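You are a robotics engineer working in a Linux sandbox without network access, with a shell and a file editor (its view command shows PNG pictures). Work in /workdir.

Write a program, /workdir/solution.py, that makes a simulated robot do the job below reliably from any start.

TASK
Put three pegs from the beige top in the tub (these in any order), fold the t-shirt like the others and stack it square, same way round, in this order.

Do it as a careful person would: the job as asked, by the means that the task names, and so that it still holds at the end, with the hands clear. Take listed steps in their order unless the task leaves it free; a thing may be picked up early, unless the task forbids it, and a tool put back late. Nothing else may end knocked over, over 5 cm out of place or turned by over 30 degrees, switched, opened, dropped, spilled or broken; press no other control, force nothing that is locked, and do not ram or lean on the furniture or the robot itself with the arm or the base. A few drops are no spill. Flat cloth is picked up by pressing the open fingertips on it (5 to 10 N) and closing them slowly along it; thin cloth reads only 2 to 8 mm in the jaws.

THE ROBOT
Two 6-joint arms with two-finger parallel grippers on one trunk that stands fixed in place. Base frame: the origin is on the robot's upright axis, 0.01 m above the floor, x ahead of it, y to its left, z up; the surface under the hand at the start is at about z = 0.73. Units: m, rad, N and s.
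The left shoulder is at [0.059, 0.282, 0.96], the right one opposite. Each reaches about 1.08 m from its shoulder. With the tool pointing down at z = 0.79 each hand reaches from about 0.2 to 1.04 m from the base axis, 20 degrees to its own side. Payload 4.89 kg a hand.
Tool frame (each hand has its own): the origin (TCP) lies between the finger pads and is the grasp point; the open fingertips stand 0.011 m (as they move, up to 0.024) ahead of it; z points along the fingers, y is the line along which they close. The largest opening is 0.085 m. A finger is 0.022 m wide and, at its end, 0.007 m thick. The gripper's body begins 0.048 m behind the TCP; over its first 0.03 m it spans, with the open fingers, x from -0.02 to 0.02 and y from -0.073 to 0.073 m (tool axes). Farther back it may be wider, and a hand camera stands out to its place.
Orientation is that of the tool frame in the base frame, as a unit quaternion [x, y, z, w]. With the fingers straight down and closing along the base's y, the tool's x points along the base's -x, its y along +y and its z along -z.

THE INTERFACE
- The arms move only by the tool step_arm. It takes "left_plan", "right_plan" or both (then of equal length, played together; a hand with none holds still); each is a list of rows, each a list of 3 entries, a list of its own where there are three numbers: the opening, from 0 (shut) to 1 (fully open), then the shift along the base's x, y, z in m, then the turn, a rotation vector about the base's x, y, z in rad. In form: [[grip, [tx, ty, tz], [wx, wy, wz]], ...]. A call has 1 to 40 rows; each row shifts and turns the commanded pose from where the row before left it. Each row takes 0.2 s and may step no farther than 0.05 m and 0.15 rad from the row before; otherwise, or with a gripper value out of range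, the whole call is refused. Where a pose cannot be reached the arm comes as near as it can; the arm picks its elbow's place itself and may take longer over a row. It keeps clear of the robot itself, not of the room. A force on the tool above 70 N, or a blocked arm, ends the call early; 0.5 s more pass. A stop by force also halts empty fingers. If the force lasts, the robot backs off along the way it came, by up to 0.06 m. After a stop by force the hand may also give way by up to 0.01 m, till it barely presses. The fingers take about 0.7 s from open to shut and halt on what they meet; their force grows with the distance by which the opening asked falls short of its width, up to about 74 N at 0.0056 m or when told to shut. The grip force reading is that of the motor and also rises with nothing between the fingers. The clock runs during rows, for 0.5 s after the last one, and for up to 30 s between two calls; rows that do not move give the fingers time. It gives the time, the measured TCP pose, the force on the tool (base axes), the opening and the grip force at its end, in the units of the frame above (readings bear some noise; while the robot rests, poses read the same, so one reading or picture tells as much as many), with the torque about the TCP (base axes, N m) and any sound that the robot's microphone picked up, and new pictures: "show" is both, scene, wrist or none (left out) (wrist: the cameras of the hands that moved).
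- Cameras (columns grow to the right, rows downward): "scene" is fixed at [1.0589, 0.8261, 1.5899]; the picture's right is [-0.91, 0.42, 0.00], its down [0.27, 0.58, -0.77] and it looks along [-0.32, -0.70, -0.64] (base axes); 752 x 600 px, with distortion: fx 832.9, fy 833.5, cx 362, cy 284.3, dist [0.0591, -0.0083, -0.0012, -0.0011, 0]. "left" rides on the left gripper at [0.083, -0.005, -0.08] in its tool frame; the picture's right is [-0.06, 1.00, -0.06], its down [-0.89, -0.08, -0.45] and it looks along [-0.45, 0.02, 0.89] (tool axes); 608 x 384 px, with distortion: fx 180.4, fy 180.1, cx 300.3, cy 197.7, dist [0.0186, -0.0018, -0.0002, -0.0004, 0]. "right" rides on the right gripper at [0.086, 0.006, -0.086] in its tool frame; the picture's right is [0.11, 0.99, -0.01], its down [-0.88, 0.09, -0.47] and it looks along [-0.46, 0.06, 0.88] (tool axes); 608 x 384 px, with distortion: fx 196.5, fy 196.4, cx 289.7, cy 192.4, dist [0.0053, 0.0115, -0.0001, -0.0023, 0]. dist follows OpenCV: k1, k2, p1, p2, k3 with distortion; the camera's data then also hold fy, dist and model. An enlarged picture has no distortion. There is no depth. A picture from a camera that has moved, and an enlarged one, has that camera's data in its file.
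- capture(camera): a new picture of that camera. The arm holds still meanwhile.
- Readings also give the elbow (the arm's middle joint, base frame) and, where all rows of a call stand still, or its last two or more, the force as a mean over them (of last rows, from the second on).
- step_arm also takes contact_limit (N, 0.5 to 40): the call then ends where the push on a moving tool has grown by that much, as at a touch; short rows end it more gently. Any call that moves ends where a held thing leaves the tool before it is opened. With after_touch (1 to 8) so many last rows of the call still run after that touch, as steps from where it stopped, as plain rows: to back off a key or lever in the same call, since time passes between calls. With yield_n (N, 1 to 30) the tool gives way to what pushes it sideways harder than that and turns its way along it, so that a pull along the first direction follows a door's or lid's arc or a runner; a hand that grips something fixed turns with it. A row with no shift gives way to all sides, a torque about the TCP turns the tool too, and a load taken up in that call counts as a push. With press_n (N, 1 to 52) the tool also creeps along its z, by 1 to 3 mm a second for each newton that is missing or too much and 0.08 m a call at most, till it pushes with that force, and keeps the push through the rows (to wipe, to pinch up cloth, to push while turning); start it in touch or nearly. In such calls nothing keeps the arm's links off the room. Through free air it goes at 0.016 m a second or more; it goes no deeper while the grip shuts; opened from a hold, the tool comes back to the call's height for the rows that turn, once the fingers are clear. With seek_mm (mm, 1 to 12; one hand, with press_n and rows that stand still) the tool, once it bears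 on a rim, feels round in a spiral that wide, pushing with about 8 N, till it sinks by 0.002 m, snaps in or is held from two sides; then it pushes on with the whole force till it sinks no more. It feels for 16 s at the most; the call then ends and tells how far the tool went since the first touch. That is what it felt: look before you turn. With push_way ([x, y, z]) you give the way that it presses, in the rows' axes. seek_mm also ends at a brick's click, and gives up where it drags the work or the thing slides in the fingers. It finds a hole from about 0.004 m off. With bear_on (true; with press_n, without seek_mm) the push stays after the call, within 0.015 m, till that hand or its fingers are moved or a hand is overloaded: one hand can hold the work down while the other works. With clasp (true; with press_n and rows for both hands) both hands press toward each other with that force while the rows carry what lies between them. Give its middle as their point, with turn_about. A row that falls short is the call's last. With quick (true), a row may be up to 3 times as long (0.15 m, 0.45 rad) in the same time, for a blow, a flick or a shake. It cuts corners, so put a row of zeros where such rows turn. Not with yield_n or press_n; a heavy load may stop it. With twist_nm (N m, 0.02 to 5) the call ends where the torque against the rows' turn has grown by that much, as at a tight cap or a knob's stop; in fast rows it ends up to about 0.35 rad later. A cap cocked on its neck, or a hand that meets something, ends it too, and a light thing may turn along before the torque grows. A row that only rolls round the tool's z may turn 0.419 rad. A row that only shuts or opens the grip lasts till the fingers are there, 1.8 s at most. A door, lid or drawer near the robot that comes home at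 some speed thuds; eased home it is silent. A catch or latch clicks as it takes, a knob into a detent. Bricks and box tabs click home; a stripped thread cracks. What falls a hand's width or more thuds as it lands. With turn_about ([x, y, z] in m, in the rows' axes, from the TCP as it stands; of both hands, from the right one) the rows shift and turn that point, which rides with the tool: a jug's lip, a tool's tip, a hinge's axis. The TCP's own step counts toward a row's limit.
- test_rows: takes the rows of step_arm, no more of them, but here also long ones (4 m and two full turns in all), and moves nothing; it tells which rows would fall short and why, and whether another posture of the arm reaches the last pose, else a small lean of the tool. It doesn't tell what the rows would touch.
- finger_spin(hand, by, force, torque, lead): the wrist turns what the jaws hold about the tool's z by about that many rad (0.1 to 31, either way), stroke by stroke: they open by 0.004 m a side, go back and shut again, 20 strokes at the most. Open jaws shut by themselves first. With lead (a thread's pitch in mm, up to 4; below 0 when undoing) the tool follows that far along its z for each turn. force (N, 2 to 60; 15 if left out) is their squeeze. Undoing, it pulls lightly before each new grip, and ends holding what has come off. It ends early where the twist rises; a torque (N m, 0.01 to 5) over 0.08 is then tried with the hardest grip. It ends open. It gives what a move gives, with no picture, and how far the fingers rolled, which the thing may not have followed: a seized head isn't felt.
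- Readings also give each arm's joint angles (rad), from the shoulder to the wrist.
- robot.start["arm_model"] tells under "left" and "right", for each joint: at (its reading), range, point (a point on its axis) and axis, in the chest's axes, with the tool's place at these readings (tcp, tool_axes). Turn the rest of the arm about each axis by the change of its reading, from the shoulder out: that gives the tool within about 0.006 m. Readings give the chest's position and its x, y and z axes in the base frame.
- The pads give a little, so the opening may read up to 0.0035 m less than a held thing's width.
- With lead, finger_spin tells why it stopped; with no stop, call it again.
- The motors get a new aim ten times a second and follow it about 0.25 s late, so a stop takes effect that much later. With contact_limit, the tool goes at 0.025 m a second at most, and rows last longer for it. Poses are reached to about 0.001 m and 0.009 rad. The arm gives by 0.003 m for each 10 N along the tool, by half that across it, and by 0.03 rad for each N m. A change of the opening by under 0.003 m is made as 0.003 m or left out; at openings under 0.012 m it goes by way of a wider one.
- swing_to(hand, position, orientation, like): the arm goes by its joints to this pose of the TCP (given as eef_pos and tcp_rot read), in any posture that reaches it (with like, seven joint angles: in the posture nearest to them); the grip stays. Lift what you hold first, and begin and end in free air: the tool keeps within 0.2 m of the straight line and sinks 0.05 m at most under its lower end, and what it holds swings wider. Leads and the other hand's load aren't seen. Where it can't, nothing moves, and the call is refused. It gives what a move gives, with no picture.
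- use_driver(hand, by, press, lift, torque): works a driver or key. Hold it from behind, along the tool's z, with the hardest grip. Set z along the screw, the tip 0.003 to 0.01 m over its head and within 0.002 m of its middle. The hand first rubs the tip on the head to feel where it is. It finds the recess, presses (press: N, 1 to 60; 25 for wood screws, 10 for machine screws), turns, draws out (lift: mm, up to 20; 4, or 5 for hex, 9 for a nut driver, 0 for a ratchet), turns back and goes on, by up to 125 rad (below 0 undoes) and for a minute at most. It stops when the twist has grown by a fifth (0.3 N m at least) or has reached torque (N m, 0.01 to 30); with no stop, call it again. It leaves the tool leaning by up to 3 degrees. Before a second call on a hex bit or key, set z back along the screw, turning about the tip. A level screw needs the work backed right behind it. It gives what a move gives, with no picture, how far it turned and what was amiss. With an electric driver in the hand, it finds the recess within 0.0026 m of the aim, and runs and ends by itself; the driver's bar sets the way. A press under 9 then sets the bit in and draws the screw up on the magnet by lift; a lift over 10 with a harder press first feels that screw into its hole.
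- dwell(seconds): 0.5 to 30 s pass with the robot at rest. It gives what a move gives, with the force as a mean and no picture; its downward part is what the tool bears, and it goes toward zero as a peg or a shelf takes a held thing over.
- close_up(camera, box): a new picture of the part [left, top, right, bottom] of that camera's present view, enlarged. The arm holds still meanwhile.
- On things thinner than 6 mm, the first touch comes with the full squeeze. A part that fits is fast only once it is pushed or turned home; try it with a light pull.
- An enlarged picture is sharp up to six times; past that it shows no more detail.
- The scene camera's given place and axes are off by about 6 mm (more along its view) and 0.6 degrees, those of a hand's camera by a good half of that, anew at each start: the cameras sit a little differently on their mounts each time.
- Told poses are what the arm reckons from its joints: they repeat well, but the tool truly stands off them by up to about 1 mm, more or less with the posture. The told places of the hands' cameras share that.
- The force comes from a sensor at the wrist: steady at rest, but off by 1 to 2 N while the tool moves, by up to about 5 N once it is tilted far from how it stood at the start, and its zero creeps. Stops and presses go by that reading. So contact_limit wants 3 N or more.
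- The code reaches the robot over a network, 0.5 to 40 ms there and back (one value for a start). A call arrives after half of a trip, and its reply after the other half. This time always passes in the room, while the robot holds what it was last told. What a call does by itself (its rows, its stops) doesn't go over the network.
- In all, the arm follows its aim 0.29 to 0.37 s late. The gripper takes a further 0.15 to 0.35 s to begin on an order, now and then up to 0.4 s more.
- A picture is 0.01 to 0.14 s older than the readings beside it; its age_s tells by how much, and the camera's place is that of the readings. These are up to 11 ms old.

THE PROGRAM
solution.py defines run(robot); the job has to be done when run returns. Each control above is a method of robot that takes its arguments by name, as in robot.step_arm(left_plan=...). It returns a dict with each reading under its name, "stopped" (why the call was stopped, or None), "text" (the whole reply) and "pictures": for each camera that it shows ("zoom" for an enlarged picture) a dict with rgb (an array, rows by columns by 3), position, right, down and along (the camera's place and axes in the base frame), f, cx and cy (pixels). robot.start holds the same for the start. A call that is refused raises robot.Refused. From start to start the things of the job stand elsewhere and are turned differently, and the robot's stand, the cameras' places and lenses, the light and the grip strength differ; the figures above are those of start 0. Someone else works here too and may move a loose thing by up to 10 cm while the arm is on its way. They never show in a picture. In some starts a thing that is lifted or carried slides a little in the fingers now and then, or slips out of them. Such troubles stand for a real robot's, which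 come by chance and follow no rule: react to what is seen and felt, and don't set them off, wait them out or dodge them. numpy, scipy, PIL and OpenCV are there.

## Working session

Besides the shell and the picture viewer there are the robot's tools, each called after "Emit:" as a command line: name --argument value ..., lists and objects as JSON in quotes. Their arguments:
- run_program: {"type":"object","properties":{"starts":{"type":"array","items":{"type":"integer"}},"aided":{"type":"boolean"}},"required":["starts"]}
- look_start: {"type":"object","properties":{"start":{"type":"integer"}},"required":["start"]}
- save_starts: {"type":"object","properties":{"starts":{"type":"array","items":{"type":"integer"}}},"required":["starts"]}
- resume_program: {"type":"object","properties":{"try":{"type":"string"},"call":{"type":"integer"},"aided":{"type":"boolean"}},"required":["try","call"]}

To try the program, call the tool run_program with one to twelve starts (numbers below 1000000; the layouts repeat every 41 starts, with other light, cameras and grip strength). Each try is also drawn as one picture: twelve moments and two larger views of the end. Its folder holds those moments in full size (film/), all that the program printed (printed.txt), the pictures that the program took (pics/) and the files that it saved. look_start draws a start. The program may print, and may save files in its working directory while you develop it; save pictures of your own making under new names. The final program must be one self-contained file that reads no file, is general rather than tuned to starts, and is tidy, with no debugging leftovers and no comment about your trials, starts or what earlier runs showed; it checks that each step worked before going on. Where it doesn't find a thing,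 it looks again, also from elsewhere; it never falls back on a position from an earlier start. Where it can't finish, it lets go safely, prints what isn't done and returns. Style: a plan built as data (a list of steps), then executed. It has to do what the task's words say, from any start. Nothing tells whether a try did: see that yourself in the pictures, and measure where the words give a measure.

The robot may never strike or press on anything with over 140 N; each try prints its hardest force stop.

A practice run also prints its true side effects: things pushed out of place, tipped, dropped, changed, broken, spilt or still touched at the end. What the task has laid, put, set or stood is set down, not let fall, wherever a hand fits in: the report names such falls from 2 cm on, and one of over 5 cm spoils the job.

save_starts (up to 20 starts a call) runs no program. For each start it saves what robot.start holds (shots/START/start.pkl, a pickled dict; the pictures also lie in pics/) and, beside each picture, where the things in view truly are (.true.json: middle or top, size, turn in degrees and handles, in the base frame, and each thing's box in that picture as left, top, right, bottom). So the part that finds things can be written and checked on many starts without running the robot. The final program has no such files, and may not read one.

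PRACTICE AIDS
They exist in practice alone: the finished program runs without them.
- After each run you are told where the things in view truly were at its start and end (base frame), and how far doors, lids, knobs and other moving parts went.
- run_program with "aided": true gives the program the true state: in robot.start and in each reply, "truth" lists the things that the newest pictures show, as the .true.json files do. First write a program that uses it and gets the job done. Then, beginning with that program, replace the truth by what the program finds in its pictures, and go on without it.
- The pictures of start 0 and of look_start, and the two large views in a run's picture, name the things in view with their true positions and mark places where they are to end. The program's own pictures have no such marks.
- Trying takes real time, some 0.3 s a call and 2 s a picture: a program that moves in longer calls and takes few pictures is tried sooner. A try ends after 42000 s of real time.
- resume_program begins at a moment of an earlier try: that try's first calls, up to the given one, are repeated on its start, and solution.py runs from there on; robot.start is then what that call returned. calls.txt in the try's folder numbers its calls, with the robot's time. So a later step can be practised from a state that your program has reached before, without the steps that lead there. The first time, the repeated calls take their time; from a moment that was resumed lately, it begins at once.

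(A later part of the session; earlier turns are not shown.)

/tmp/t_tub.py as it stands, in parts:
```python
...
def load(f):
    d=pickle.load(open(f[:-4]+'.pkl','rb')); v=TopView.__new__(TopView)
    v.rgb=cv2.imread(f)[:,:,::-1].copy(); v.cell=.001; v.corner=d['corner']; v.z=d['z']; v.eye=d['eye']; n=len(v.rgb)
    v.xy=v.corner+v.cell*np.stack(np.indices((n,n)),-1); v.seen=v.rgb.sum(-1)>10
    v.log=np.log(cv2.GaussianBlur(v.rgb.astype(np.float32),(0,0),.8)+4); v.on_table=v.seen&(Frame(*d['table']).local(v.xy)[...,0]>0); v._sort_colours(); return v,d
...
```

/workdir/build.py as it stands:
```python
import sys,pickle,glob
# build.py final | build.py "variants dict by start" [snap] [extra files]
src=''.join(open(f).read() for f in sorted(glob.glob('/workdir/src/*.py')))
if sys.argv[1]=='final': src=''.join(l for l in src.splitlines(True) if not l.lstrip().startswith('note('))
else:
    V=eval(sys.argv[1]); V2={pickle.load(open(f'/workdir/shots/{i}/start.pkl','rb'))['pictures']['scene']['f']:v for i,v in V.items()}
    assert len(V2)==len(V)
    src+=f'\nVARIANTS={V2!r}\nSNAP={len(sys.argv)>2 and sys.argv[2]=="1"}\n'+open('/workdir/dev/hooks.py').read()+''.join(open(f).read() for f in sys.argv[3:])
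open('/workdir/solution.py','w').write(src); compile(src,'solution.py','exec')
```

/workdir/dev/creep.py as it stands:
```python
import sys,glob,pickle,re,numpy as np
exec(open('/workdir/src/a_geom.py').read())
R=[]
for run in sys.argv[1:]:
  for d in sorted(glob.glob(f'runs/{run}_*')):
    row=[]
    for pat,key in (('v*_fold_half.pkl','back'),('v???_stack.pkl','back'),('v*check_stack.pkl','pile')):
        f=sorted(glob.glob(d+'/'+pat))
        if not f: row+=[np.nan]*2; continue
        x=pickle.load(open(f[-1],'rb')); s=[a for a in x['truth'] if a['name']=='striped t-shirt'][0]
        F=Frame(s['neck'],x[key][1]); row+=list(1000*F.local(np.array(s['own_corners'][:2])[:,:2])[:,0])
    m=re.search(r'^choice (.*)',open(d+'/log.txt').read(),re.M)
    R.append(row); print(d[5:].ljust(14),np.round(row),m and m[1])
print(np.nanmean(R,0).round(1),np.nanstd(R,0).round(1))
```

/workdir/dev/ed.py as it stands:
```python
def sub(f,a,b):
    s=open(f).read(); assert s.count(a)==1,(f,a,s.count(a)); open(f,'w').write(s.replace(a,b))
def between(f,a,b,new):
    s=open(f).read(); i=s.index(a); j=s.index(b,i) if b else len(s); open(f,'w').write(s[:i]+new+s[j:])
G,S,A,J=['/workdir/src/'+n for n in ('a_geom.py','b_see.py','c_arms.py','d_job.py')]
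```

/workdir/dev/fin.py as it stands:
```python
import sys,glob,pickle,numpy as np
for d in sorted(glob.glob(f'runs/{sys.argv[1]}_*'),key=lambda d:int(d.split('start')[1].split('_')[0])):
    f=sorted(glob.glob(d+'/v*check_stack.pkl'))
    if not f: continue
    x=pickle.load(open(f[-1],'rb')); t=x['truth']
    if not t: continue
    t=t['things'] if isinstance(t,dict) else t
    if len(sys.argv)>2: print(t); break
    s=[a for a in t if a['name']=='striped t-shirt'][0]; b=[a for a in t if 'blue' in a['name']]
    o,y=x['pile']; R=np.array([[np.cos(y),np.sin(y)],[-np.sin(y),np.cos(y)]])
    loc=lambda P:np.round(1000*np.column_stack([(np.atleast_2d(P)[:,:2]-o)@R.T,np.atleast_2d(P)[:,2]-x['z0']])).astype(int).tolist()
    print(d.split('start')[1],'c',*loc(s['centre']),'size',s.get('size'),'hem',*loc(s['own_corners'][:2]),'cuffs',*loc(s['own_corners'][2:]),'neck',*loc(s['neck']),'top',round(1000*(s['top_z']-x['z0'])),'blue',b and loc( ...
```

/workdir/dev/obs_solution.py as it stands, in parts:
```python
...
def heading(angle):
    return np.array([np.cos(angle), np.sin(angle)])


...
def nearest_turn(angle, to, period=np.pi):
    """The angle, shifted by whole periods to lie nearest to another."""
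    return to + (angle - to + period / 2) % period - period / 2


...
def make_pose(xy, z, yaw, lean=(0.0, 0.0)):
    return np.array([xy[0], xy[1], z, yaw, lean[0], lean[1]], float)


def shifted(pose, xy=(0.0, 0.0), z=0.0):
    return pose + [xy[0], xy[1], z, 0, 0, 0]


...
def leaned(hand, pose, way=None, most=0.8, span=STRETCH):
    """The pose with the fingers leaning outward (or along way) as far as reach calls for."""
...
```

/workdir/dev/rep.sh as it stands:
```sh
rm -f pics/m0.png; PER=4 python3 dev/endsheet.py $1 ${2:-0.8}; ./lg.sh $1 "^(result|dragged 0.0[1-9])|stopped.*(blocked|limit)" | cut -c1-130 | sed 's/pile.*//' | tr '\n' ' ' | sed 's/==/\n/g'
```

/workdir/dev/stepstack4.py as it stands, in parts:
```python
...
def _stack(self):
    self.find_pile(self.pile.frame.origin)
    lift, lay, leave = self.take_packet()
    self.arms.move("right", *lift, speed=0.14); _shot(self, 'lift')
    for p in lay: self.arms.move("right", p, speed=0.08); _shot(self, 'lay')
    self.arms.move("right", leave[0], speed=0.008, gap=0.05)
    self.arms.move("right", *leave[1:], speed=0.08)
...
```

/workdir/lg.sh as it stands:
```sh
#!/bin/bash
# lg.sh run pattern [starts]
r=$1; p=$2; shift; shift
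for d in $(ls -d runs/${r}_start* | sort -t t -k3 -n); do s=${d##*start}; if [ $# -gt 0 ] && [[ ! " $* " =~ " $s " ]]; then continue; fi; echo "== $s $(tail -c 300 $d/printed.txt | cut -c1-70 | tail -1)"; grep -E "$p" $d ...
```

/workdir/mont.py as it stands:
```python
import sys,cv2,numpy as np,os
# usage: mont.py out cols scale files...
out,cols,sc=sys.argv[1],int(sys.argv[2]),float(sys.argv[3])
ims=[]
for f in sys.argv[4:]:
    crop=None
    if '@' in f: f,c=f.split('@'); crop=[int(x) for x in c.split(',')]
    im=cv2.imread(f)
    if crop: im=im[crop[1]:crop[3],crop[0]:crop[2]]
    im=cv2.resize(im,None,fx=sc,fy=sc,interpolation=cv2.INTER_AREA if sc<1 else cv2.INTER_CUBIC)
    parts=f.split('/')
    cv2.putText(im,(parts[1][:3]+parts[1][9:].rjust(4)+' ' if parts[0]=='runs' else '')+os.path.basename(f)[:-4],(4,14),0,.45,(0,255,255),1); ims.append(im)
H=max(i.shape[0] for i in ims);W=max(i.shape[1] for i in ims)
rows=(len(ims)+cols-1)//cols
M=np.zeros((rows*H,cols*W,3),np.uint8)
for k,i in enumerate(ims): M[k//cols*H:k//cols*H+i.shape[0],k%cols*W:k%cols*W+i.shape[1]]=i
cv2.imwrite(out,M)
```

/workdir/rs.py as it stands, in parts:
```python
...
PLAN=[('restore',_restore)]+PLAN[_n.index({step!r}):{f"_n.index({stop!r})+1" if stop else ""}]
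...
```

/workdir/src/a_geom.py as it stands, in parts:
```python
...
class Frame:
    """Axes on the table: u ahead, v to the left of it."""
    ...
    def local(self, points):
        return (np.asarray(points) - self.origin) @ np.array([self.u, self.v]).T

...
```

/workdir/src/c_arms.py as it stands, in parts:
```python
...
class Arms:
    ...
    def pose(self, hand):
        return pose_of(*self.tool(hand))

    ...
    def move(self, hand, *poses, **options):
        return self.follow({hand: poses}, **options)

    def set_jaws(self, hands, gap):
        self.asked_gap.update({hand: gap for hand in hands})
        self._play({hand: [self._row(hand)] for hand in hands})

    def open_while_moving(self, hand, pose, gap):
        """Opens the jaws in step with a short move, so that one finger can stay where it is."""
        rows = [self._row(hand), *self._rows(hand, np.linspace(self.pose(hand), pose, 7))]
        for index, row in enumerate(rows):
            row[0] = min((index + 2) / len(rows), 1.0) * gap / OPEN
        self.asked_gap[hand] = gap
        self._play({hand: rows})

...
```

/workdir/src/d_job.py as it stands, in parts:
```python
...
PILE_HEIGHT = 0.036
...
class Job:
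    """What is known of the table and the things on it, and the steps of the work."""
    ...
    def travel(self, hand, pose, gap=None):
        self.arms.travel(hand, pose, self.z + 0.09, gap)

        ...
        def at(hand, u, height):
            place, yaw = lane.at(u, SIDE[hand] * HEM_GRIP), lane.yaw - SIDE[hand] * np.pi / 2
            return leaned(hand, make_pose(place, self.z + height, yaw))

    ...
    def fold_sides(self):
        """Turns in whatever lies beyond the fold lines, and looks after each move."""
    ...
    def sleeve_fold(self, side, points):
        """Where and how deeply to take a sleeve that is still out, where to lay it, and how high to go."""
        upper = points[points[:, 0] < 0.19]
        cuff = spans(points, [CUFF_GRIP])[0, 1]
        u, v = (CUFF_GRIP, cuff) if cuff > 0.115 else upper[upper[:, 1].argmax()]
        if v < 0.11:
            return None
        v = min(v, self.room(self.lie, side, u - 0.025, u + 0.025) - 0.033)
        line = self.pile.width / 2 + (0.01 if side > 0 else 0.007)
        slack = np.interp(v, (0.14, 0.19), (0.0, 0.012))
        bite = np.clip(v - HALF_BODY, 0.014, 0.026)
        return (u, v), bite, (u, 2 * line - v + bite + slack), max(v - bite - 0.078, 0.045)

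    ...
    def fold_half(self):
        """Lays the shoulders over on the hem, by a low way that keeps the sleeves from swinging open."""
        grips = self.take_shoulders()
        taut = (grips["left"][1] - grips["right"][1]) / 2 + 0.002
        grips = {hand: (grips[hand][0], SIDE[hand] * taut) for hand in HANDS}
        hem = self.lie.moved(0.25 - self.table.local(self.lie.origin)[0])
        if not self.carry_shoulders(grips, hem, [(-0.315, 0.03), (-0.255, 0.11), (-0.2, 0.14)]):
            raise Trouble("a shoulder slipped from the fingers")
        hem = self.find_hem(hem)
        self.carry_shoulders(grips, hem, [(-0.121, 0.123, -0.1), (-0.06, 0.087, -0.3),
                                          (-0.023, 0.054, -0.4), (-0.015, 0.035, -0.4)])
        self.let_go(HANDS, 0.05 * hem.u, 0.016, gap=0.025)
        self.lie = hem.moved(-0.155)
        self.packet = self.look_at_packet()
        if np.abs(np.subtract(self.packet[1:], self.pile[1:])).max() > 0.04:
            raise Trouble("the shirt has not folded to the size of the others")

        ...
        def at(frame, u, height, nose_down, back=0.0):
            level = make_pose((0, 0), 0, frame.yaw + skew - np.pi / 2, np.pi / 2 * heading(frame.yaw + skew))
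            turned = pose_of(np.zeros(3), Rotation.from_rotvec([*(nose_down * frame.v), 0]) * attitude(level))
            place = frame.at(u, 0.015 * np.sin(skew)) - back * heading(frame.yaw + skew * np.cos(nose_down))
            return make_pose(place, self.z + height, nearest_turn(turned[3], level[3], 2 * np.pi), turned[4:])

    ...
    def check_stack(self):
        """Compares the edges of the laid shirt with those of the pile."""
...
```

Emit:
run_program --starts '[26,27,61,62,63,64,65,66,67,68,69,70]' --aided true

```text
start 26: the program ran to its end; ended at 451 s after 207 calls; force stops 0; side effects: none; picture: runs/099_start26/film.png
truly, at the start (base frame, m): peg middle [0.74, -0.139, 0.752], turned -126.0 degrees; shirt tub top [0.869, -0.07, 0.751], turned -103.0 degrees; peg middle [0.786, -0.033, 0.752], turned -80.0 degrees; peg middle [0.7, 0.014, 0.752], turned -100.0 degrees; striped t-shirt middle [0.783, -0.347, 0.75], its own corners (two of the hem, then the upper outer ends) [[0.627, -0.193, 0.749], [0.591, -0.46, 0.75], [0.755, -0.447, 0.768], [0.907, -0.161, 0.75]], the middle of its top edge [0.941, -0.38, 0.751], 95% lying open; folded blue t-shirt middle [0.653, -0.666, 0.776]; folded green t-shirt middle [0.651, -0.674, 0.756]
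truly, at the end (base frame, m): peg middle [0.894, -0.074, 0.756], turned -103.0 degrees; shirt tub top [0.869, -0.07, 0.751], turned -103.0 degrees; peg middle [0.873, -0.071, 0.756], turned -102.0 degrees; peg middle [0.851, -0.065, 0.756], turned -103.0 degrees; striped t-shirt middle [0.647, -0.656, 0.802], its own corners (two of the hem, then the upper outer ends) [[0.699, -0.716, 0.796], [0.663, -0.728, 0.797], [0.622, -0.688, 0.794], [0.617, -0.67, 0.805]], the middle of its top edge [0.69, -0.734, 0.807], 25% lying open; folded blue t-shirt middle [0.653, -0.665, 0.775]
The shirt is stacked, its edges within 3 mm of the pile's.

start 27: the program ran to its end; ended at 349 s after 176 calls; force stops 0; side effects: none; picture: runs/099_start27/film.png
truly, at the start (base frame, m): peg middle [0.758, 0.255, 0.743], turned -106.0 degrees; shirt tub top [0.869, 0.221, 0.743], turned -80.0 degrees; peg middle [0.773, 0.149, 0.743], turned -85.0 degrees; peg middle [0.682, 0.186, 0.743], turned -62.0 degrees; striped t-shirt middle [0.866, -0.079, 0.741], its own corners (two of the hem, then the upper outer ends) [[0.665, 0.026, 0.741], [0.707, -0.24, 0.743], [0.985, -0.272, 0.742], [0.92, 0.141, 0.742]], the middle of its top edge [1.025, -0.054, 0.74], 100% lying open; tub middle [0.869, 0.221, 0.755], turned -80.0 degrees; folded blue t-shirt middle [0.932, -0.401, 0.768]; folded green t-shirt middle [0.934, -0.409, 0.748]
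truly, at the end (base frame, m): peg middle [0.892, 0.22, 0.747], turned -79.0 degrees; shirt tub top [0.869, 0.221, 0.743], turned -80.0 degrees; peg middle [0.872, 0.221, 0.747], turned -78.0 degrees; peg middle [0.846, 0.216, 0.747], turned -79.0 degrees; striped t-shirt middle [0.926, -0.395, 0.792], its own corners (two of the hem, then the upper outer ends) [[1.008, -0.42, 0.788], [0.987, -0.474, 0.792], [0.96, -0.384, 0.786], [0.903, -0.438, 0.797]], the middle of its top edge [0.993, -0.437, 0.799], 28% lying open
The shirt is stacked, its edges within 9 mm of the pile's.

start 61: the program ran to its end; ended at 380 s after 192 calls; force stops 0; side effects: none; picture: runs/099_start61/film.png
truly, at the start (base frame, m): peg middle [0.749, 0.03, 0.744], turned -83.0 degrees; shirt tub top [0.885, 0.038, 0.743], turned -108.0 degrees; peg middle [0.77, -0.079, 0.744], turned -114.0 degrees; peg middle [0.805, 0.114, 0.744], turned -72.0 degrees; striped t-shirt middle [0.844, -0.256, 0.742], its own corners (two of the hem, then the upper outer ends) [[0.67, -0.114, 0.741], [0.658, -0.384, 0.743], [0.93, -0.458, 0.741], [0.951, -0.07, 0.74]], the middle of its top edge [0.996, -0.247, 0.74], 100% lying open; folded blue t-shirt middle [0.684, -0.574, 0.768]; folded green t-shirt middle [0.687, -0.582, 0.748]; tub middle [0.885, 0.038, 0.755], turned -108.0 degrees
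truly, at the end (base frame, m): peg middle [0.909, 0.035, 0.748], turned -108.0 degrees; shirt tub top [0.885, 0.038, 0.743], turned -109.0 degrees; peg middle [0.888, 0.04, 0.748], turned -108.0 degrees; peg middle [0.866, 0.046, 0.748], turned -109.0 degrees; striped t-shirt middle [0.674, -0.567, 0.793], its own corners (two of the hem, then the upper outer ends) [[0.743, -0.591, 0.797], [0.731, -0.61, 0.797], [0.687, -0.583, 0.782], [0.665, -0.614, 0.797]], the middle of its top edge [0.752, -0.603, 0.791], 26% lying open; folded blue t-shirt middle [0.684, -0.574, 0.767]; folded green t-shirt middle [0.687, -0.582, 0.748]
The shirt is stacked, its edges within 13 mm of the pile's.

start 62: the program ran to its end; ended at 329 s after 174 calls; force stops 0; side effects: none; picture: runs/099_start62/film.png
truly, at the start (base frame, m): peg middle [0.754, -0.009, 0.737], turned -70.0 degrees; shirt tub top [0.897, -0.065, 0.736], turned -110.0 degrees; peg middle [0.725, -0.164, 0.737], turned -140.0 degrees; peg middle [0.81, -0.021, 0.737], turned -101.0 degrees; striped t-shirt middle [0.807, -0.36, 0.735], its own corners (two of the hem, then the upper outer ends) [[0.649, -0.197, 0.735], [0.605, -0.463, 0.737], [0.859, -0.581, 0.736], [0.927, -0.168, 0.736]], the middle of its top edge [0.965, -0.386, 0.734], 100% lying open; folded blue t-shirt middle [0.675, -0.68, 0.762]; folded green t-shirt middle [0.675, -0.689, 0.742]; tub middle [0.897, -0.065, 0.747], turned -110.0 degrees
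truly, at the end (base frame, m): peg middle [0.921, -0.069, 0.741], turned -110.0 degrees; shirt tub top [0.897, -0.065, 0.736], turned -110.0 degrees; peg middle [0.903, -0.061, 0.741], turned -110.0 degrees; peg middle [0.881, -0.053, 0.741], turned -110.0 degrees; striped t-shirt middle [0.677, -0.673, 0.787], its own corners (two of the hem, then the upper outer ends) [[0.741, -0.692, 0.782], [0.705, -0.764, 0.778], [0.718, -0.68, 0.78], [0.652, -0.712, 0.793]], the middle of its top edge [0.745, -0.731, 0.776], 28% lying open
The shirt is stacked, its edges within 18 mm of the pile's.

start 63: the program ran to its end; ended at 424 s after 196 calls; force stops 0; side effects: none; picture: runs/099_start63/film.png
truly, at the start (base frame, m): peg middle [0.812, -0.012, 0.744], turned -78.0 degrees; shirt tub top [0.881, -0.084, 0.744], turned -106.0 degrees; peg middle [0.809, -0.176, 0.744], turned -121.0 degrees; peg middle [0.777, -0.147, 0.744], turned -106.0 degrees; striped t-shirt middle [0.816, -0.361, 0.742], its own corners (two of the hem, then the upper outer ends) [[0.649, -0.205, 0.742], [0.765, -0.377, 0.758], [0.867, -0.583, 0.742], [0.928, -0.17, 0.742]], the middle of its top edge [0.97, -0.387, 0.741], 97% lying open; tub middle [0.881, -0.084, 0.756], turned -106.0 degrees
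truly, at the end (base frame, m): peg middle [0.907, -0.089, 0.749], turned -106.0 degrees; shirt tub top [0.881, -0.084, 0.744], turned -106.0 degrees; peg middle [0.886, -0.083, 0.749], turned -106.0 degrees; peg middle [0.863, -0.076, 0.749], turned -106.0 degrees; striped t-shirt middle [0.742, -0.674, 0.793], its own corners (two of the hem, then the upper outer ends) [[0.812, -0.723, 0.8], [0.789, -0.748, 0.797], [0.774, -0.676, 0.788], [0.714, -0.714, 0.796]], the middle of its top edge [0.807, -0.726, 0.803], 27% lying open
The shirt is stacked, its edges within 9 mm of the pile's.

start 64: the program ran to its end; ended at 369 s after 199 calls; force stops 0; side effects: none; picture: runs/099_start64/film.png
truly, at the start (base frame, m): peg middle [0.774, 0.077, 0.74], turned -90.0 degrees; shirt tub top [0.852, 0.157, 0.74], turned -82.0 degrees; peg middle [0.697, 0.192, 0.74], turned -114.0 degrees; peg middle [0.746, 0.216, 0.74], turned -69.0 degrees; striped t-shirt middle [0.844, -0.14, 0.738], its own corners (two of the hem, then the upper outer ends) [[0.652, -0.034, 0.747], [0.678, -0.292, 0.737], [0.954, -0.338, 0.739], [0.906, 0.077, 0.737]], the middle of its top edge [1.004, -0.122, 0.737], 100% lying open; folded blue t-shirt middle [0.751, -0.401, 0.765]; folded green t-shirt middle [0.758, -0.406, 0.745]
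truly, at the end (base frame, m): peg middle [0.877, 0.162, 0.745], turned -82.0 degrees; shirt tub top [0.852, 0.157, 0.74], turned -82.0 degrees; peg middle [0.856, 0.159, 0.745], turned -82.0 degrees; peg middle [0.832, 0.155, 0.745], turned -82.0 degrees; striped t-shirt middle [0.746, -0.4, 0.791], its own corners (two of the hem, then the upper outer ends) [[0.823, -0.328, 0.777], [0.814, -0.411, 0.796], [0.787, -0.45, 0.775], [0.75, -0.404, 0.799]], the middle of its top edge [0.826, -0.381, 0.801], 25% lying open; folded blue t-shirt middle [0.75, -0.402, 0.764]; folded green t-shirt middle [0.758, -0.406, 0.745]
The shirt is stacked, its edges within 5 mm of the pile's.

start 65: the program ran to its end; ended at 365 s after 185 calls; force stops 0; side effects: none; picture: runs/099_start65/film.png
truly, at the start (base frame, m): peg middle [0.757, 0.19, 0.744], turned -67.0 degrees; shirt tub top [0.844, 0.218, 0.742], turned -89.0 degrees; peg middle [0.735, 0.288, 0.744], turned -66.0 degrees; peg middle [0.767, 0.096, 0.744], turned -64.0 degrees; striped t-shirt middle [0.861, -0.074, 0.741], its own corners (two of the hem, then the upper outer ends) [[0.66, 0.03, 0.74], [0.702, -0.235, 0.743], [0.98, -0.267, 0.742], [0.915, 0.146, 0.742]], the middle of its top edge [1.02, -0.049, 0.74], 100% lying open; tub middle [0.844, 0.218, 0.754], turned -89.0 degrees
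truly, at the end (base frame, m): peg middle [0.869, 0.216, 0.748], turned -88.0 degrees; shirt tub top [0.844, 0.218, 0.742], turned -89.0 degrees; peg middle [0.851, 0.216, 0.748], turned -87.0 degrees; peg middle [0.824, 0.214, 0.748], turned -88.0 degrees; striped t-shirt middle [0.824, -0.425, 0.792], its own corners (two of the hem, then the upper outer ends) [[0.817, -0.342, 0.789], [0.887, -0.364, 0.789], [0.832, -0.406, 0.795], [0.785, -0.425, 0.788]], the middle of its top edge [0.852, -0.349, 0.779], 27% lying open
The shirt is stacked, its edges within 12 mm of the pile's.

start 66: the program ran to its end; ended at 448 s after 214 calls; force stops 0; side effects: none; picture: runs/099_start66/film.png
truly, at the start (base frame, m): peg middle [0.771, -0.028, 0.742], turned -111.0 degrees; shirt tub top [0.858, -0.068, 0.741], turned -103.0 degrees; peg middle [0.735, -0.129, 0.742], turned -120.0 degrees; peg middle [0.779, -0.164, 0.742], turned -97.0 degrees; striped t-shirt middle [0.786, -0.345, 0.74], its own corners (two of the hem, then the upper outer ends) [[0.749, -0.295, 0.752], [0.58, -0.441, 0.743], [0.835, -0.562, 0.74], [0.901, -0.15, 0.739]], the middle of its top edge [0.94, -0.368, 0.739], 97% lying open; tub middle [0.858, -0.068, 0.753], turned -103.0 degrees; folded blue t-shirt middle [0.72, -0.658, 0.766]; folded green t-shirt middle [0.726, -0.663, 0.746]
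truly, at the end (base frame, m): peg middle [0.882, -0.071, 0.746], turned -103.0 degrees; shirt tub top [0.858, -0.068, 0.741], turned -103.0 degrees; peg middle [0.862, -0.067, 0.746], turned -103.0 degrees; peg middle [0.838, -0.061, 0.746], turned -102.0 degrees; striped t-shirt middle [0.717, -0.657, 0.791], its own corners (two of the hem, then the upper outer ends) [[0.784, -0.618, 0.788], [0.803, -0.676, 0.785], [0.773, -0.7, 0.784], [0.729, -0.701, 0.802]], the middle of its top edge [0.799, -0.645, 0.794], 28% lying open
The shirt is stacked, its edges within 19 mm of the pile's.

start 67: the program ran to its end; ended at 325 s after 169 calls; force stops 0; side effects: none; picture: runs/099_start67/film.png
truly, at the start (base frame, m): peg middle [0.74, -0.139, 0.752], turned -126.0 degrees; shirt tub top [0.869, -0.07, 0.751], turned -103.0 degrees; peg middle [0.786, -0.033, 0.752], turned -80.0 degrees; peg middle [0.7, 0.014, 0.752], turned -100.0 degrees; striped t-shirt middle [0.783, -0.347, 0.75], its own corners (two of the hem, then the upper outer ends) [[0.627, -0.193, 0.749], [0.591, -0.46, 0.75], [0.755, -0.447, 0.768], [0.907, -0.161, 0.75]], the middle of its top edge [0.941, -0.38, 0.751], 95% lying open; folded blue t-shirt middle [0.653, -0.666, 0.776]; folded green t-shirt middle [0.651, -0.674, 0.756]
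truly, at the end (base frame, m): peg middle [0.893, -0.075, 0.756], turned -104.0 degrees; shirt tub top [0.869, -0.07, 0.751], turned -103.0 degrees; peg middle [0.874, -0.07, 0.756], turned -103.0 degrees; peg middle [0.851, -0.063, 0.756], turned -103.0 degrees; striped t-shirt middle [0.653, -0.659, 0.802], its own corners (two of the hem, then the upper outer ends) [[0.713, -0.711, 0.798], [0.678, -0.744, 0.803], [0.616, -0.674, 0.794], [0.626, -0.677, 0.812]], the middle of its top edge [0.694, -0.737, 0.804], 27% lying open; folded blue t-shirt middle [0.653, -0.665, 0.775]
The shirt is stacked, its edges within 11 mm of the pile's.

start 68: the program ran to its end; ended at 346 s after 175 calls; force stops 0; side effects: none; picture: runs/099_start68/film.png
truly, at the start (base frame, m): peg middle [0.758, 0.255, 0.743], turned -106.0 degrees; shirt tub top [0.869, 0.221, 0.743], turned -80.0 degrees; peg middle [0.773, 0.149, 0.743], turned -85.0 degrees; peg middle [0.682, 0.186, 0.743], turned -62.0 degrees; striped t-shirt middle [0.866, -0.079, 0.741], its own corners (two of the hem, then the upper outer ends) [[0.665, 0.026, 0.741], [0.707, -0.24, 0.743], [0.985, -0.272, 0.742], [0.92, 0.141, 0.742]], the middle of its top edge [1.025, -0.054, 0.74], 100% lying open; tub middle [0.869, 0.221, 0.755], turned -80.0 degrees
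truly, at the end (base frame, m): peg middle [0.894, 0.224, 0.747], turned -81.0 degrees; shirt tub top [0.869, 0.22, 0.743], turned -80.0 degrees; peg middle [0.873, 0.221, 0.747], turned -80.0 degrees; peg middle [0.848, 0.217, 0.747], turned -80.0 degrees; striped t-shirt middle [0.928, -0.394, 0.792], its own corners (two of the hem, then the upper outer ends) [[1.022, -0.402, 0.787], [0.971, -0.459, 0.789], [0.967, -0.381, 0.788], [0.914, -0.443, 0.793]], the middle of its top edge [1.0, -0.443, 0.78], 28% lying open
The shirt is stacked, its edges within 10 mm of the pile's.

start 69: the program ran to its end; ended at 318 s after 168 calls; force stops 0; side effects: none; picture: runs/099_start69/film.png
truly, at the start (base frame, m): peg middle [0.781, 0.063, 0.745], turned -139.0 degrees; shirt tub top [0.868, 0.169, 0.745], turned -89.0 degrees; peg middle [0.778, 0.201, 0.745], turned -73.0 degrees; peg middle [0.7, 0.201, 0.745], turned -125.0 degrees; striped t-shirt middle [0.855, -0.108, 0.745], its own corners (two of the hem, then the upper outer ends) [[0.664, -0.008, 0.743], [0.696, -0.275, 0.747], [0.87, -0.129, 0.763], [0.924, 0.096, 0.744]], the middle of its top edge [1.019, -0.104, 0.742], 91% lying open; folded blue t-shirt middle [0.852, -0.42, 0.77]; folded green t-shirt middle [0.859, -0.424, 0.75]; tub middle [0.868, 0.169, 0.757], turned -89.0 degrees
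truly, at the end (base frame, m): peg middle [0.895, 0.166, 0.75], turned -90.0 degrees; shirt tub top [0.872, 0.169, 0.745], turned -89.0 degrees; peg middle [0.874, 0.162, 0.75], turned -90.0 degrees; peg middle [0.852, 0.164, 0.75], turned -90.0 degrees; striped t-shirt middle [0.839, -0.423, 0.795], its own corners (two of the hem, then the upper outer ends) [[0.921, -0.39, 0.795], [0.911, -0.436, 0.797], [0.867, -0.454, 0.788], [0.818, -0.384, 0.792]], the middle of its top edge [0.92, -0.398, 0.798], 25% lying open
The shirt is stacked, its edges within 5 mm of the pile's.

start 70: the program ran to its end; ended at 396 s after 198 calls; force stops 0; side effects: none; picture: runs/099_start70/film.png
truly, at the start (base frame, m): peg middle [0.669, 0.288, 0.751], turned -49.0 degrees; shirt tub top [0.835, 0.269, 0.749], turned -77.0 degrees; peg middle [0.701, 0.318, 0.751], turned -67.0 degrees; peg middle [0.744, 0.233, 0.751], turned -101.0 degrees; striped t-shirt middle [0.854, -0.032, 0.748], its own corners (two of the hem, then the upper outer ends) [[0.766, 0.03, 0.762], [0.697, -0.194, 0.75], [0.978, -0.22, 0.748], [0.894, 0.189, 0.747]], the middle of its top edge [1.009, 0.0, 0.747], 100% lying open
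truly, at the end (base frame, m): peg middle [0.86, 0.275, 0.755], turned -77.0 degrees; shirt tub top [0.839, 0.27, 0.749], turned -77.0 degrees; peg middle [0.843, 0.268, 0.755], turned -77.0 degrees; peg middle [0.819, 0.262, 0.755], turned -77.0 degrees; striped t-shirt middle [0.786, -0.379, 0.798], its own corners (two of the hem, then the upper outer ends) [[0.82, -0.307, 0.794], [0.861, -0.338, 0.795], [0.774, -0.336, 0.795], [0.83, -0.41, 0.8]], the middle of its top edge [0.831, -0.309, 0.808], 26% lying open; folded blue t-shirt middle [0.797, -0.373, 0.774]
The shirt is stacked, its edges within 5 mm of the pile's.
```

```bash
cd /workdir && rm -f pics/m0.png; bash dev/rep.sh 099 1.0; echo; python3 dev/fin.py 099 | sed 's/size None//; s/blue.*//'; python3 dev/creep.py 099; ./lg.sh 099 "^packet" | grep -v == | cut -c1-30 | awk 'NR%2' | tr '\n' ' '
```

```text
 26 The shirt is stacked, its edges within 3 mm of the  result [0.167 0.14 ] [ 1. -3. -3. -2.] 0.02  
 27 The shirt is stacked, its edges within 9 mm of the  result [0.178 0.149] [ 3.  9. -0.  2.] 0.02  
 61 The shirt is stacked, its edges within 13 mm of the  result [0.183 0.143] [13.  2. -3.  2.] 0.04  
 62 The shirt is stacked, its edges within 18 mm of the  result [0.191 0.151] [ 4. 18. -3.  9.] 0.01  
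 63 The shirt is stacked, its edges within 9 mm of the  result [0.173 0.154] [3. 1. 1. 9.] 0.03  
 64 The shirt is stacked, its edges within 5 mm of the  result [0.168 0.138] [-0. -1. -5. -1.] -0.0  
 65 The shirt is stacked, its edges within 12 mm of the  dragged 0.0377 result [0.179 0.144] [12. -1. -1.  1.] -0.05  
 66 The shirt is stacked, its edges within 19 mm of the  dragged 0.0309 result [0.184 0.156] [ 8.  6. 19.  5.] -0.09  
 67 The shirt is stacked, its edges within 11 mm of the  result [0.189 0.143] [11. 10. -5.  2.] 0.03  
 68 The shirt is stacked, its edges within 10 mm of the  result [0.187 0.149] [10.  9. -3.  4.] 0.01  
 69 The shirt is stacked, its edges within 5 mm of the  result [0.171 0.141] [ 3. -2. -3. -5.] 0.0  
 70 The shirt is stacked, its edges within 5 mm of the  result [0.171 0.146] [ 5. -1. -3.  2.] 0.01  
26 c [-12, 0, 55]  hem [65, 20, 49] [60, -17, 50] cuffs [6, -36, 47] [-13, -33, 58] neck [77, 4, 60] top 79 
27 c [-8, 3, 54]  hem [73, 31, 50] [88, -25, 54] cuffs [13, 32, 48] [-1, -45, 59] neck [71, 8, 61] top 74 
61 c [-12, 2, 54]  hem [60, 16, 58] [59, -6, 58] cuffs [8, -6, 43] [5, -43, 58] neck [74, 10, 52] top 77 
62 c [-3, 6, 54]  hem [54, 40, 49] [83, -35, 45] cuffs [30, 31, 47] [9, -39, 60] neck [86, 17, 43] top 77 
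63 c [-10, 5, 53]  hem [74, 22, 60] [76, -12, 57] cuffs [14, 27, 48] [-1, -43, 56] neck [73, 16, 63] top 74 
64 c [-5, 1, 56]  hem [82, 61, 42] [61, -20, 61] cuffs [29, -54, 40] [-1, -3, 64] neck [77, 8, 66] top 80 
65 c [-14, 5, 54]  hem [62, 39, 51] [65, -34, 51] cuffs [7, 3, 57] [-27, 41, 50] neck [67, 4, 41] top 77 
66 c [-3, 1, 53]  hem [65, 38, 50] [83, -21, 47] cuffs [52, -44, 46] [8, -44, 64] neck [79, 10, 56] top 75 
67 c [-6, 1, 55]  hem [67, 33, 51] [82, -13, 56] cuffs [-8, -39, 47] [-1, -31, 65] neck [82, 5, 57] top 79 
68 c [-7, 3, 54]  hem [74, 51, 49] [66, -25, 51] cuffs [17, 37, 50] [10, -45, 55] neck [80, 5, 42] top 75 
69 c [-13, -1, 54]  hem [73, 15, 54] [55, -28, 56] cuffs [8, -37, 47] [-26, 41, 51] neck [71, 7, 57] top 75 
70 c [-11, 4, 53]  hem [66, 23, 49] [68, -28, 50] cuffs [14, 41, 50] [-7, -50, 55] neck [71, 14, 63] top 75 
099_start26    [-21. -31. -21. -26. -12. -17.] ((0.0), 0.12, 0.44) 0.0350
099_start27    [-6. -6. -6. -4.  2. 17.] ((0.0), 0.12, 0.44) 0.0431
099_start61    [-14. -28. -16. -28. -14. -15.] ((-0.3), 0.12, 0.44) 0.0356
099_start62    [-39. -31. -41. -26. -32.  -2.] ((0.0), 0.12, 0.44) 0.0386
099_start63    [ -2. -21.  -4. -10.   1.   3.] ((0.0), 0.12, 0.44) 0.0394
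099_start64    [-17. -33. -16. -31.   5. -16.] ((0.0), 0.12, 0.44) 0.0373
099_start65    [-19.  -9. -20. -14.  -5.  -2.] ((-0.15), 0.12, 1.3) 0.0376
099_start66    [ -9. -24. -13. -21. -14.   3.] ((-0.15), 0.12, 0.44) 0.0393
099_start67    [-21. -19. -28. -11. -15.  -1.] ((0.0), 0.12, 0.44) 0.0409
099_start68    [-19. -31. -18. -33.  -6. -14.] ((0.0), 0.12, 0.44) 0.0386
099_start69    [ -2. -32.  -3. -31.   3. -16.] ((-0.15), 0.12, 0.44) 0.0375
099_start70    [-10. -13. -11. -12.  -5.  -3.] ((-0.15), 0.12, 0.8) 0.0398
[-14.9 -23.  -16.3 -20.6  -7.7  -5.4] [ 9.8  9.2 10.4  9.5  9.9 10.1]
packet ((0.1734), (0.1549)) [0 packet ((0.1651), (0.1477)) [  packet ((0.1761), (0.1442)) [0 packet ((0.1898), (0.1637)) [0 packet ((0.1670), (0.1592)) [0 packet ((0.1714), (0.1484)) [0 packet ((0.1709), (0.1571)) [  packet ((0.1781), (0.1505)) [0 packet ((0.1814), (0.1614)) [0 packet ((0.1873), (0.1572)) [  packet ((0.1733), (0.1528)) [  packet ((0.1664), (0.1469)) [0 
```

View /workdir/pics/m0.png

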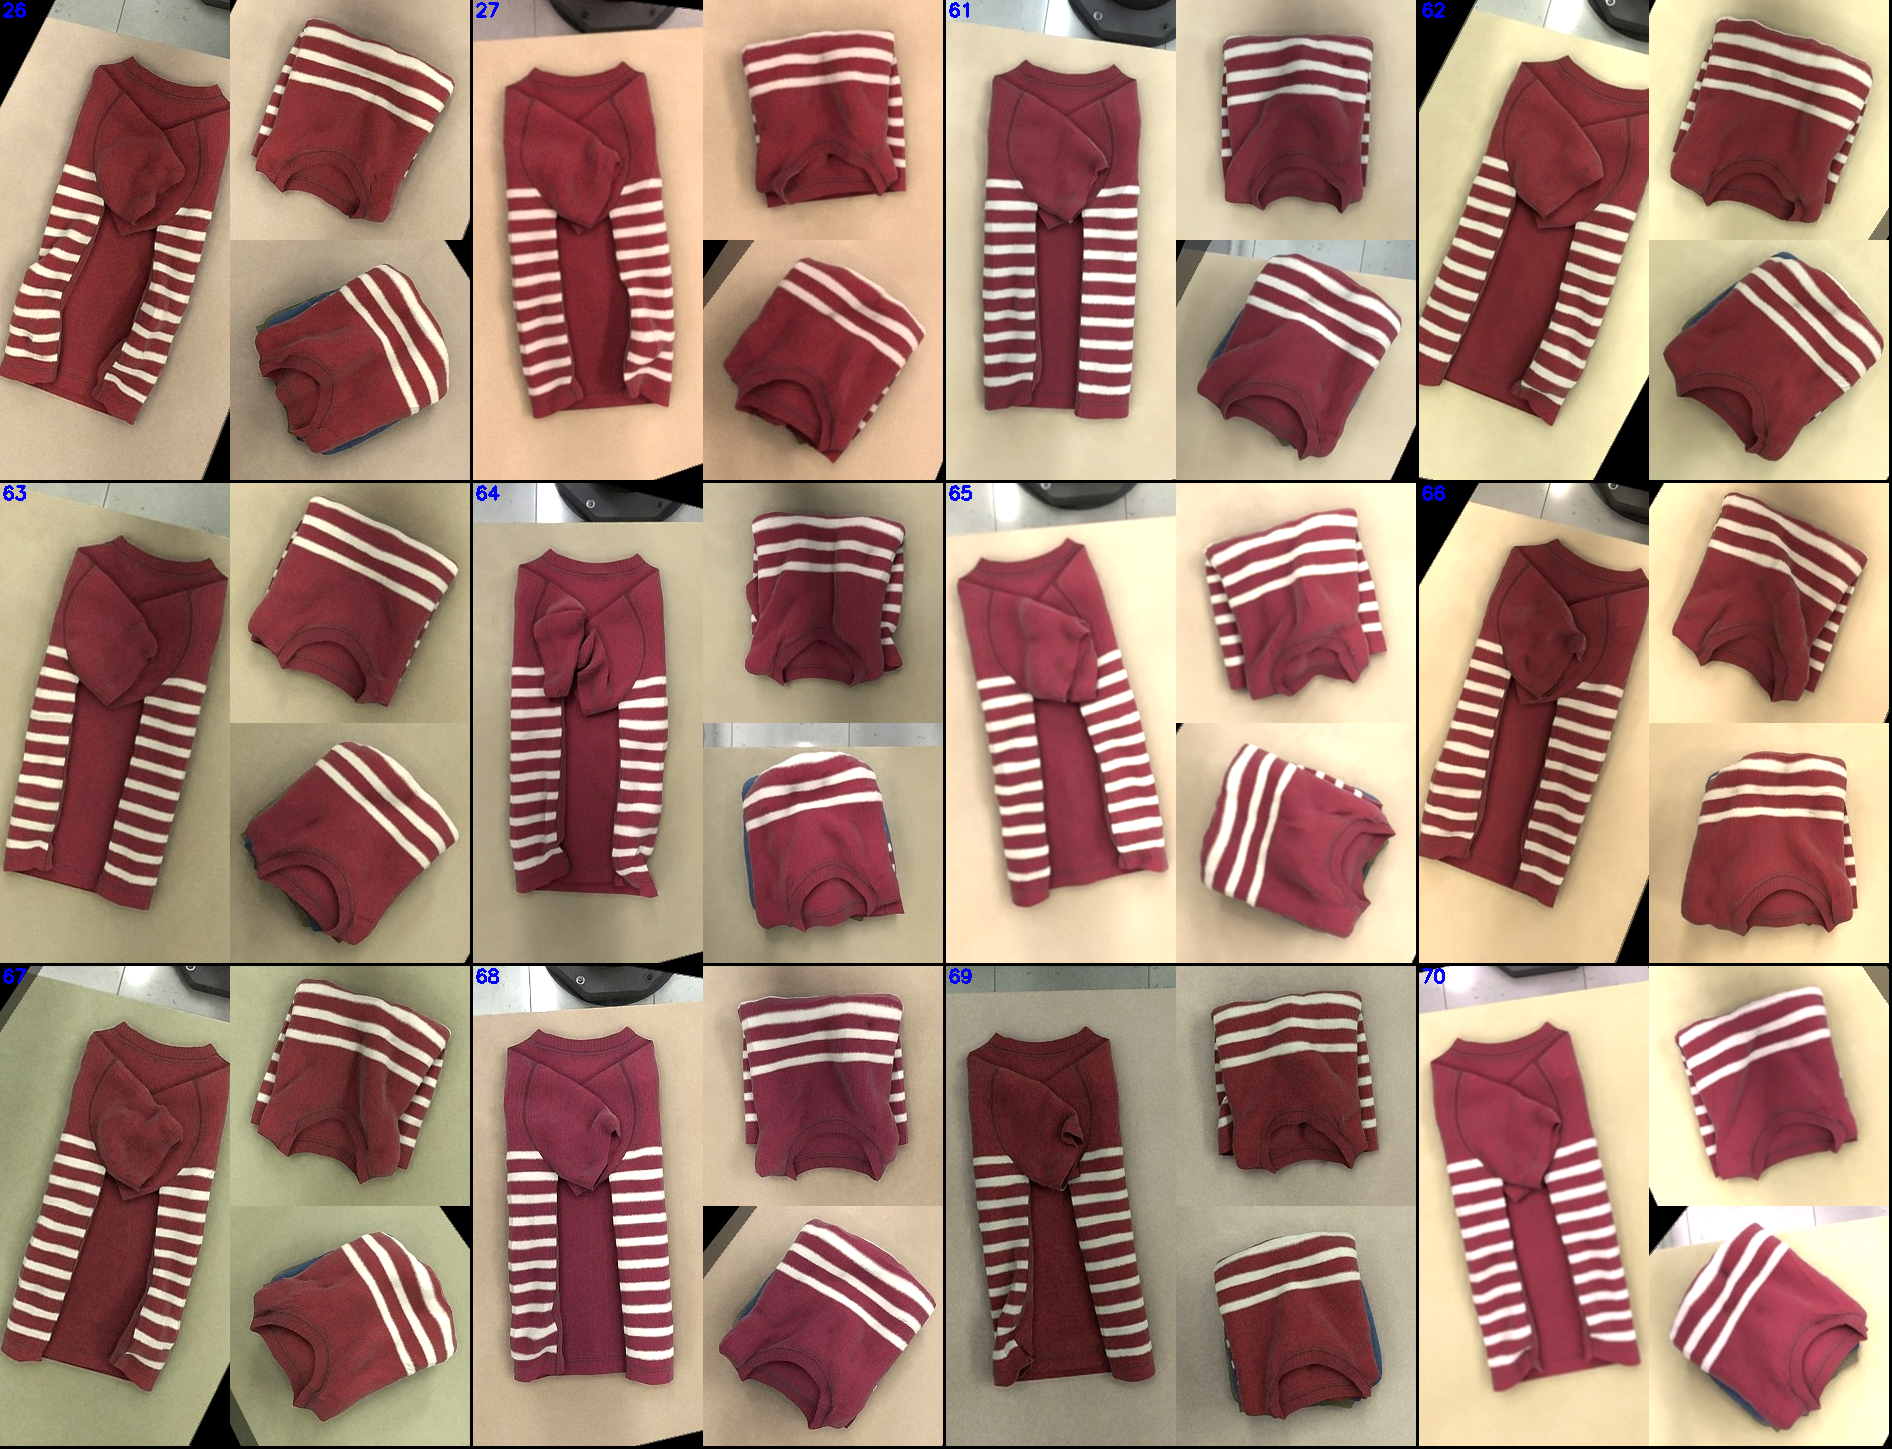

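```bash
cd /workdir && cat > dev/neck.py <<'E'
import sys,glob,pickle,re,numpy as np
exec(open('/workdir/src/a_geom.py').read())
R=[]
for run in sys.argv[1:]:
  for d in sorted(glob.glob(f'runs/{run}_*')):
    log=open(d+'/log.txt').read()
    f=sorted(glob.glob(d+'/v*_fold_half.pkl')); c=sorted(glob.glob(d+'/v*check_stack.pkl'))
    if not c: continue
    sh=lambda x:[a for a in x['truth'] if a['name']=='striped t-shirt'][0]
    x0=pickle.load(open(f[-4],'rb')); x1=pickle.load(open(f[-3],'rb')); xs=pickle.load(open(sorted(glob.glob(d+'/v???_stack.pkl'))[0],'rb')); x2=pickle.load(open(f[-1],'rb')); x3=pickle.load(open(c[-1],'rb'))
    xa=pickle.load(open(sorted(glob.glob(d+'/v*fold_sides.pkl'))[0],'rb'))
    g=[float(v) for v in re.findall(r'-?\d+\.\d*',re.findall(r'^grips.*',log,re.M)[-1])]
    r=[float(v) for v in re.findall(r'-?\d+\.\d*',re.findall(r'^result.*',log,re.M)[-1])]
    na=Frame(*xa['back']).local(sh(xa)['neck'][:2])[1]; nb=Frame(*xa['back']).local(sh(x0)['neck'][:2])[1]
    n=Frame(*x1['back']).local(sh(x0)['neck'][:2])[1]
    n2=Frame(*xs['back']).local(sh(x2)['neck'][:2])[1]; n3=Frame(*x3['pile']).local(sh(x3)['neck'][:2])[1]
    row=[1000*na,1000*nb,1000*n,1000*(g[1]-n),1000*(n-g[3]),1000*n2,1000*n3,r[4],r[5],1000*r[1]]
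    R.append(row); print(d[5:].ljust(14),np.round(row).astype(int))
print('neck flat, neck after folds(old frame), neck in strip, left sh, right sh, neck packet, neck pile, right, left, W')
print(np.mean(R,0).round(1),np.std(R,0).round(1))
E
python3 dev/neck.py 096 098 099
```

```text
096_start125   [  1   5  12  50  74  16  15  -2  -2 141]
096_start128   [  3  -2   2  57  63   6   9  -5   0 141]
096_start131   [  1  -1   7  53  68  21  19  -4   2 146]
096_start133   [ -5  -5  -8  66  50   3  -3  -8  -1 133]
096_start136   [  2   3   3  57  62  -6 -10   2  -3 143]
096_start137   [  2   2   4  59  68  -4 -11   6  -5 145]
096_start138   [ -1  -3  -1  60  59  -1  -7   6  -1 147]
096_start139   [ -1  -1   7  55  69   3  -1   8   3 150]
096_start140   [ -1   6  10  56  74  10  12   4   4 155]
096_start141   [ -5   3   2  60  65  10  12   5   6 154]
096_start142   [  0   0   4  54  64   2  -6   3  -1 141]
096_start95    [  8   9  11  48  75  10   2  11  -3 153]
098_start20    [ -2  -1  -1  63  62  -9  -9   2  -3 142]
098_start21    [ -5   0  -5  61  61   1   2   0  -2 141]
098_start22    [  2   1   6  51  68   3   6  -2  -4 139]
098_start24    [  0  -1  -4  59  61   0  -3   0  -2 147]
098_start26    [  0  -1   6  55  64  -2   1  -5   2 138]
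098_start27    [ -4  -3   0  62  65  -2   1   3   6 150]
098_start28    [ -2   3  12  56  78  17  15   6  11 158]
098_start29    [ -5   0  -2  65  59   0  -2   7  -3 149]
099_start26    [  0   0   2  56  64   7   4  -3  -2 140]
099_start27    [ -3  -4   5  55  64   0   8   0   2 149]
099_start61    [ -1  -4   5  55  65   8  10  -3   2 143]
099_start62    [  1   6   8  57  74  12  17  -3   9 151]
099_start63    [  2   0   9  57  73  13  16   1   9 154]
099_start64    [ -1   4   0  57  62  -6   8  -5  -1 138]
099_start65    [  6   0   5  49  61   2   4  -1   1 144]
099_start66    [  3   3  10  52  71   5  10  19   5 156]
099_start67    [ -2  -3  -2  61  61   2   5  -5   2 143]
099_start68    [  0  -1   4  59  64   1   5  -3   4 149]
099_start69    [ -4  -2   6  55  62   8   7  -3  -5 141]
099_start70    [  1  -3   8  51  66   9  14  -3   2 146]
neck flat, neck after folds(old frame), neck in strip, left sh, right sh, neck packet, neck pile, right, left, W
[ -0.3   0.3   3.9  56.6  65.5   4.3   4.7   0.9   1.  145.8] [2.9 3.3 5.  4.3 5.7 6.9 8.2 5.6 4.1 6. ]
```

```bash
cd /workdir && python3 - <<'E'
exec(open('dev/ed.py').read())
sub(J,"""[(-0.121, 0.123, -0.1), (-0.06, 0.087, -0.3),
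                                          (-0.023, 0.054, -0.4), (-0.015, 0.035, -0.4)])""",
"""[(-0.122, 0.123, -0.1), (-0.062, 0.087, -0.3),
                                          (-0.025, 0.054, -0.4), (-0.017, 0.035, -0.4)])""")
sub(J,"(0.01 if side > 0 else 0.007)","(0.013 if side > 0 else 0.004)")
E
cat > dev/smooth.py <<'E'

def _smooth(self):
    pile = self.pile.frame
    for u, g0, g1 in ((0.03, 0.04, 0.066),):
        yaw = nearest_turn(pile.yaw, 0)
        over = leaned("right", make_pose(pile.at(u, 0), self.z + PILE_HEIGHT + 0.06, yaw), heading(yaw))
        self.arms.travel("right", over, self.z + 0.14, g0)
        self.arms.move("right", shifted(over, z=-0.06), speed=0.025, contact_limit=3)
        self.arms.open_while_moving("right", self.arms.pose("right"), g1) if 0 else self.arms.set_jaws(["right"], g1)
        self.arms.move("right", shifted(over, z=0.04), speed=0.08)
def smooth(self): _smooth(self)
Job.smooth = smooth
PLAN += [("smooth", Job.smooth), ("check", Job.check_stack)]
E
rm -f runs/B01_*; ln -s /workdir/runs/098_start24 runs/B01_start24; X=dev/smooth.py python3 rs.py B01 check_stack "{'all':{}}" 0; tail -3 runs/097_start24/calls.txt;  tail -3 runs/097_start21/calls.txt
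```

```text
B01_start24 173; 188 361.0 s step_arm
189 361.0 s close_up
190 363.9 s step_arm
196 371.1 s step_arm
197 371.1 s close_up
198 376.2 s step_arm
```

Emit:
resume_program --try "097_start24" --call 188 --aided true

```text
start 24: the program ran to its end; ended at 376 s after 11 calls; force stops 0; side effects: none; picture: runs/100_start24/film.png
truly, at the start (base frame, m): peg middle [0.757, 0.19, 0.744], turned -67.0 degrees; shirt tub top [0.844, 0.218, 0.742], turned -89.0 degrees; peg middle [0.735, 0.288, 0.744], turned -66.0 degrees; peg middle [0.767, 0.096, 0.744], turned -64.0 degrees; striped t-shirt middle [0.861, -0.074, 0.741], its own corners (two of the hem, then the upper outer ends) [[0.66, 0.03, 0.74], [0.702, -0.235, 0.743], [0.98, -0.267, 0.742], [0.915, 0.146, 0.742]], the middle of its top edge [1.02, -0.049, 0.74], 100% lying open; tub middle [0.844, 0.218, 0.754], turned -89.0 degrees; folded blue t-shirt middle [0.833, -0.414, 0.767]; folded green t-shirt middle [0.841, -0.411, 0.748]
truly, at the end (base frame, m): peg middle [0.869, 0.214, 0.748], turned -91.0 degrees; shirt tub top [0.844, 0.218, 0.742], turned -89.0 degrees; peg middle [0.849, 0.216, 0.748], turned -88.0 degrees; peg middle [0.823, 0.215, 0.748], turned -88.0 degrees; striped t-shirt middle [0.83, -0.421, 0.788], its own corners (two of the hem, then the upper outer ends) [[0.833, -0.328, 0.79], [0.897, -0.347, 0.788], [0.854, -0.428, 0.777], [0.865, -0.438, 0.789]], the middle of its top edge [0.855, -0.345, 0.8], 24% lying open
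The shirt is stacked, its edges within 4 mm of the pile's.
The shirt is stacked, its edges within 8 mm of the pile's.
```

```bash
cd /workdir && rm -f pics/m0.png; cat > dev/ba.py <<'E'
import sys,glob,pickle,numpy as np
for d in sys.argv[1:]:
  for f in sorted(glob.glob(d+'/v*check_stack.pkl')):
    x=pickle.load(open(f,'rb')); s=[a for a in x['truth'] if a['name']=='striped t-shirt'][0]
    print(d,'centre',round(1000*(s['centre'][2]-x['z0'])),'top',round(1000*(s['top_z']-x['z0'])),'neck',round(1000*(s['neck'][2]-x['z0'])))
E
python3 dev/ba.py runs/100_start24; grep -E "smooth|result" runs/100_start24/log.txt | cut -c1-160; python3 mont.py pics/m0.png 2 1.5 $(ls runs/100_start24/pics/*_zoom.png | tail -2)
```

```text
runs/100_start24 centre 54 top 80 neck 74
runs/100_start24 centre 50 top 76 neck 62
result [0.167 0.14 ] [-4.  3.  0.  2.] -0.04 pile [0.169 0.152]
[5] smooth t=365.8 w=4 | r [0.8428, -0.3879, 0.8577] F[-0.6, 0.1, 0.4] g0.0405 0.0 
[6] smooth t=369.0 w=26 | r [0.8429, -0.387, 0.7973] F[-1.0, 0.1, 2.9] g0.0405 0.1 
[7] smooth t=370.4 w=44 | r [0.8431, -0.3872, 0.7964] F[-0.6, 0.2, 1.2] g0.0664 0.1 
[8] smooth t=372.4 w=56 | r [0.8424, -0.3871, 0.8967] F[-0.5, -0.1, -0.4] g0.0664 0.0 
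result [0.161 0.141] [-8.  1. -1.  3.] -0.04 pile [0.169 0.152]
```

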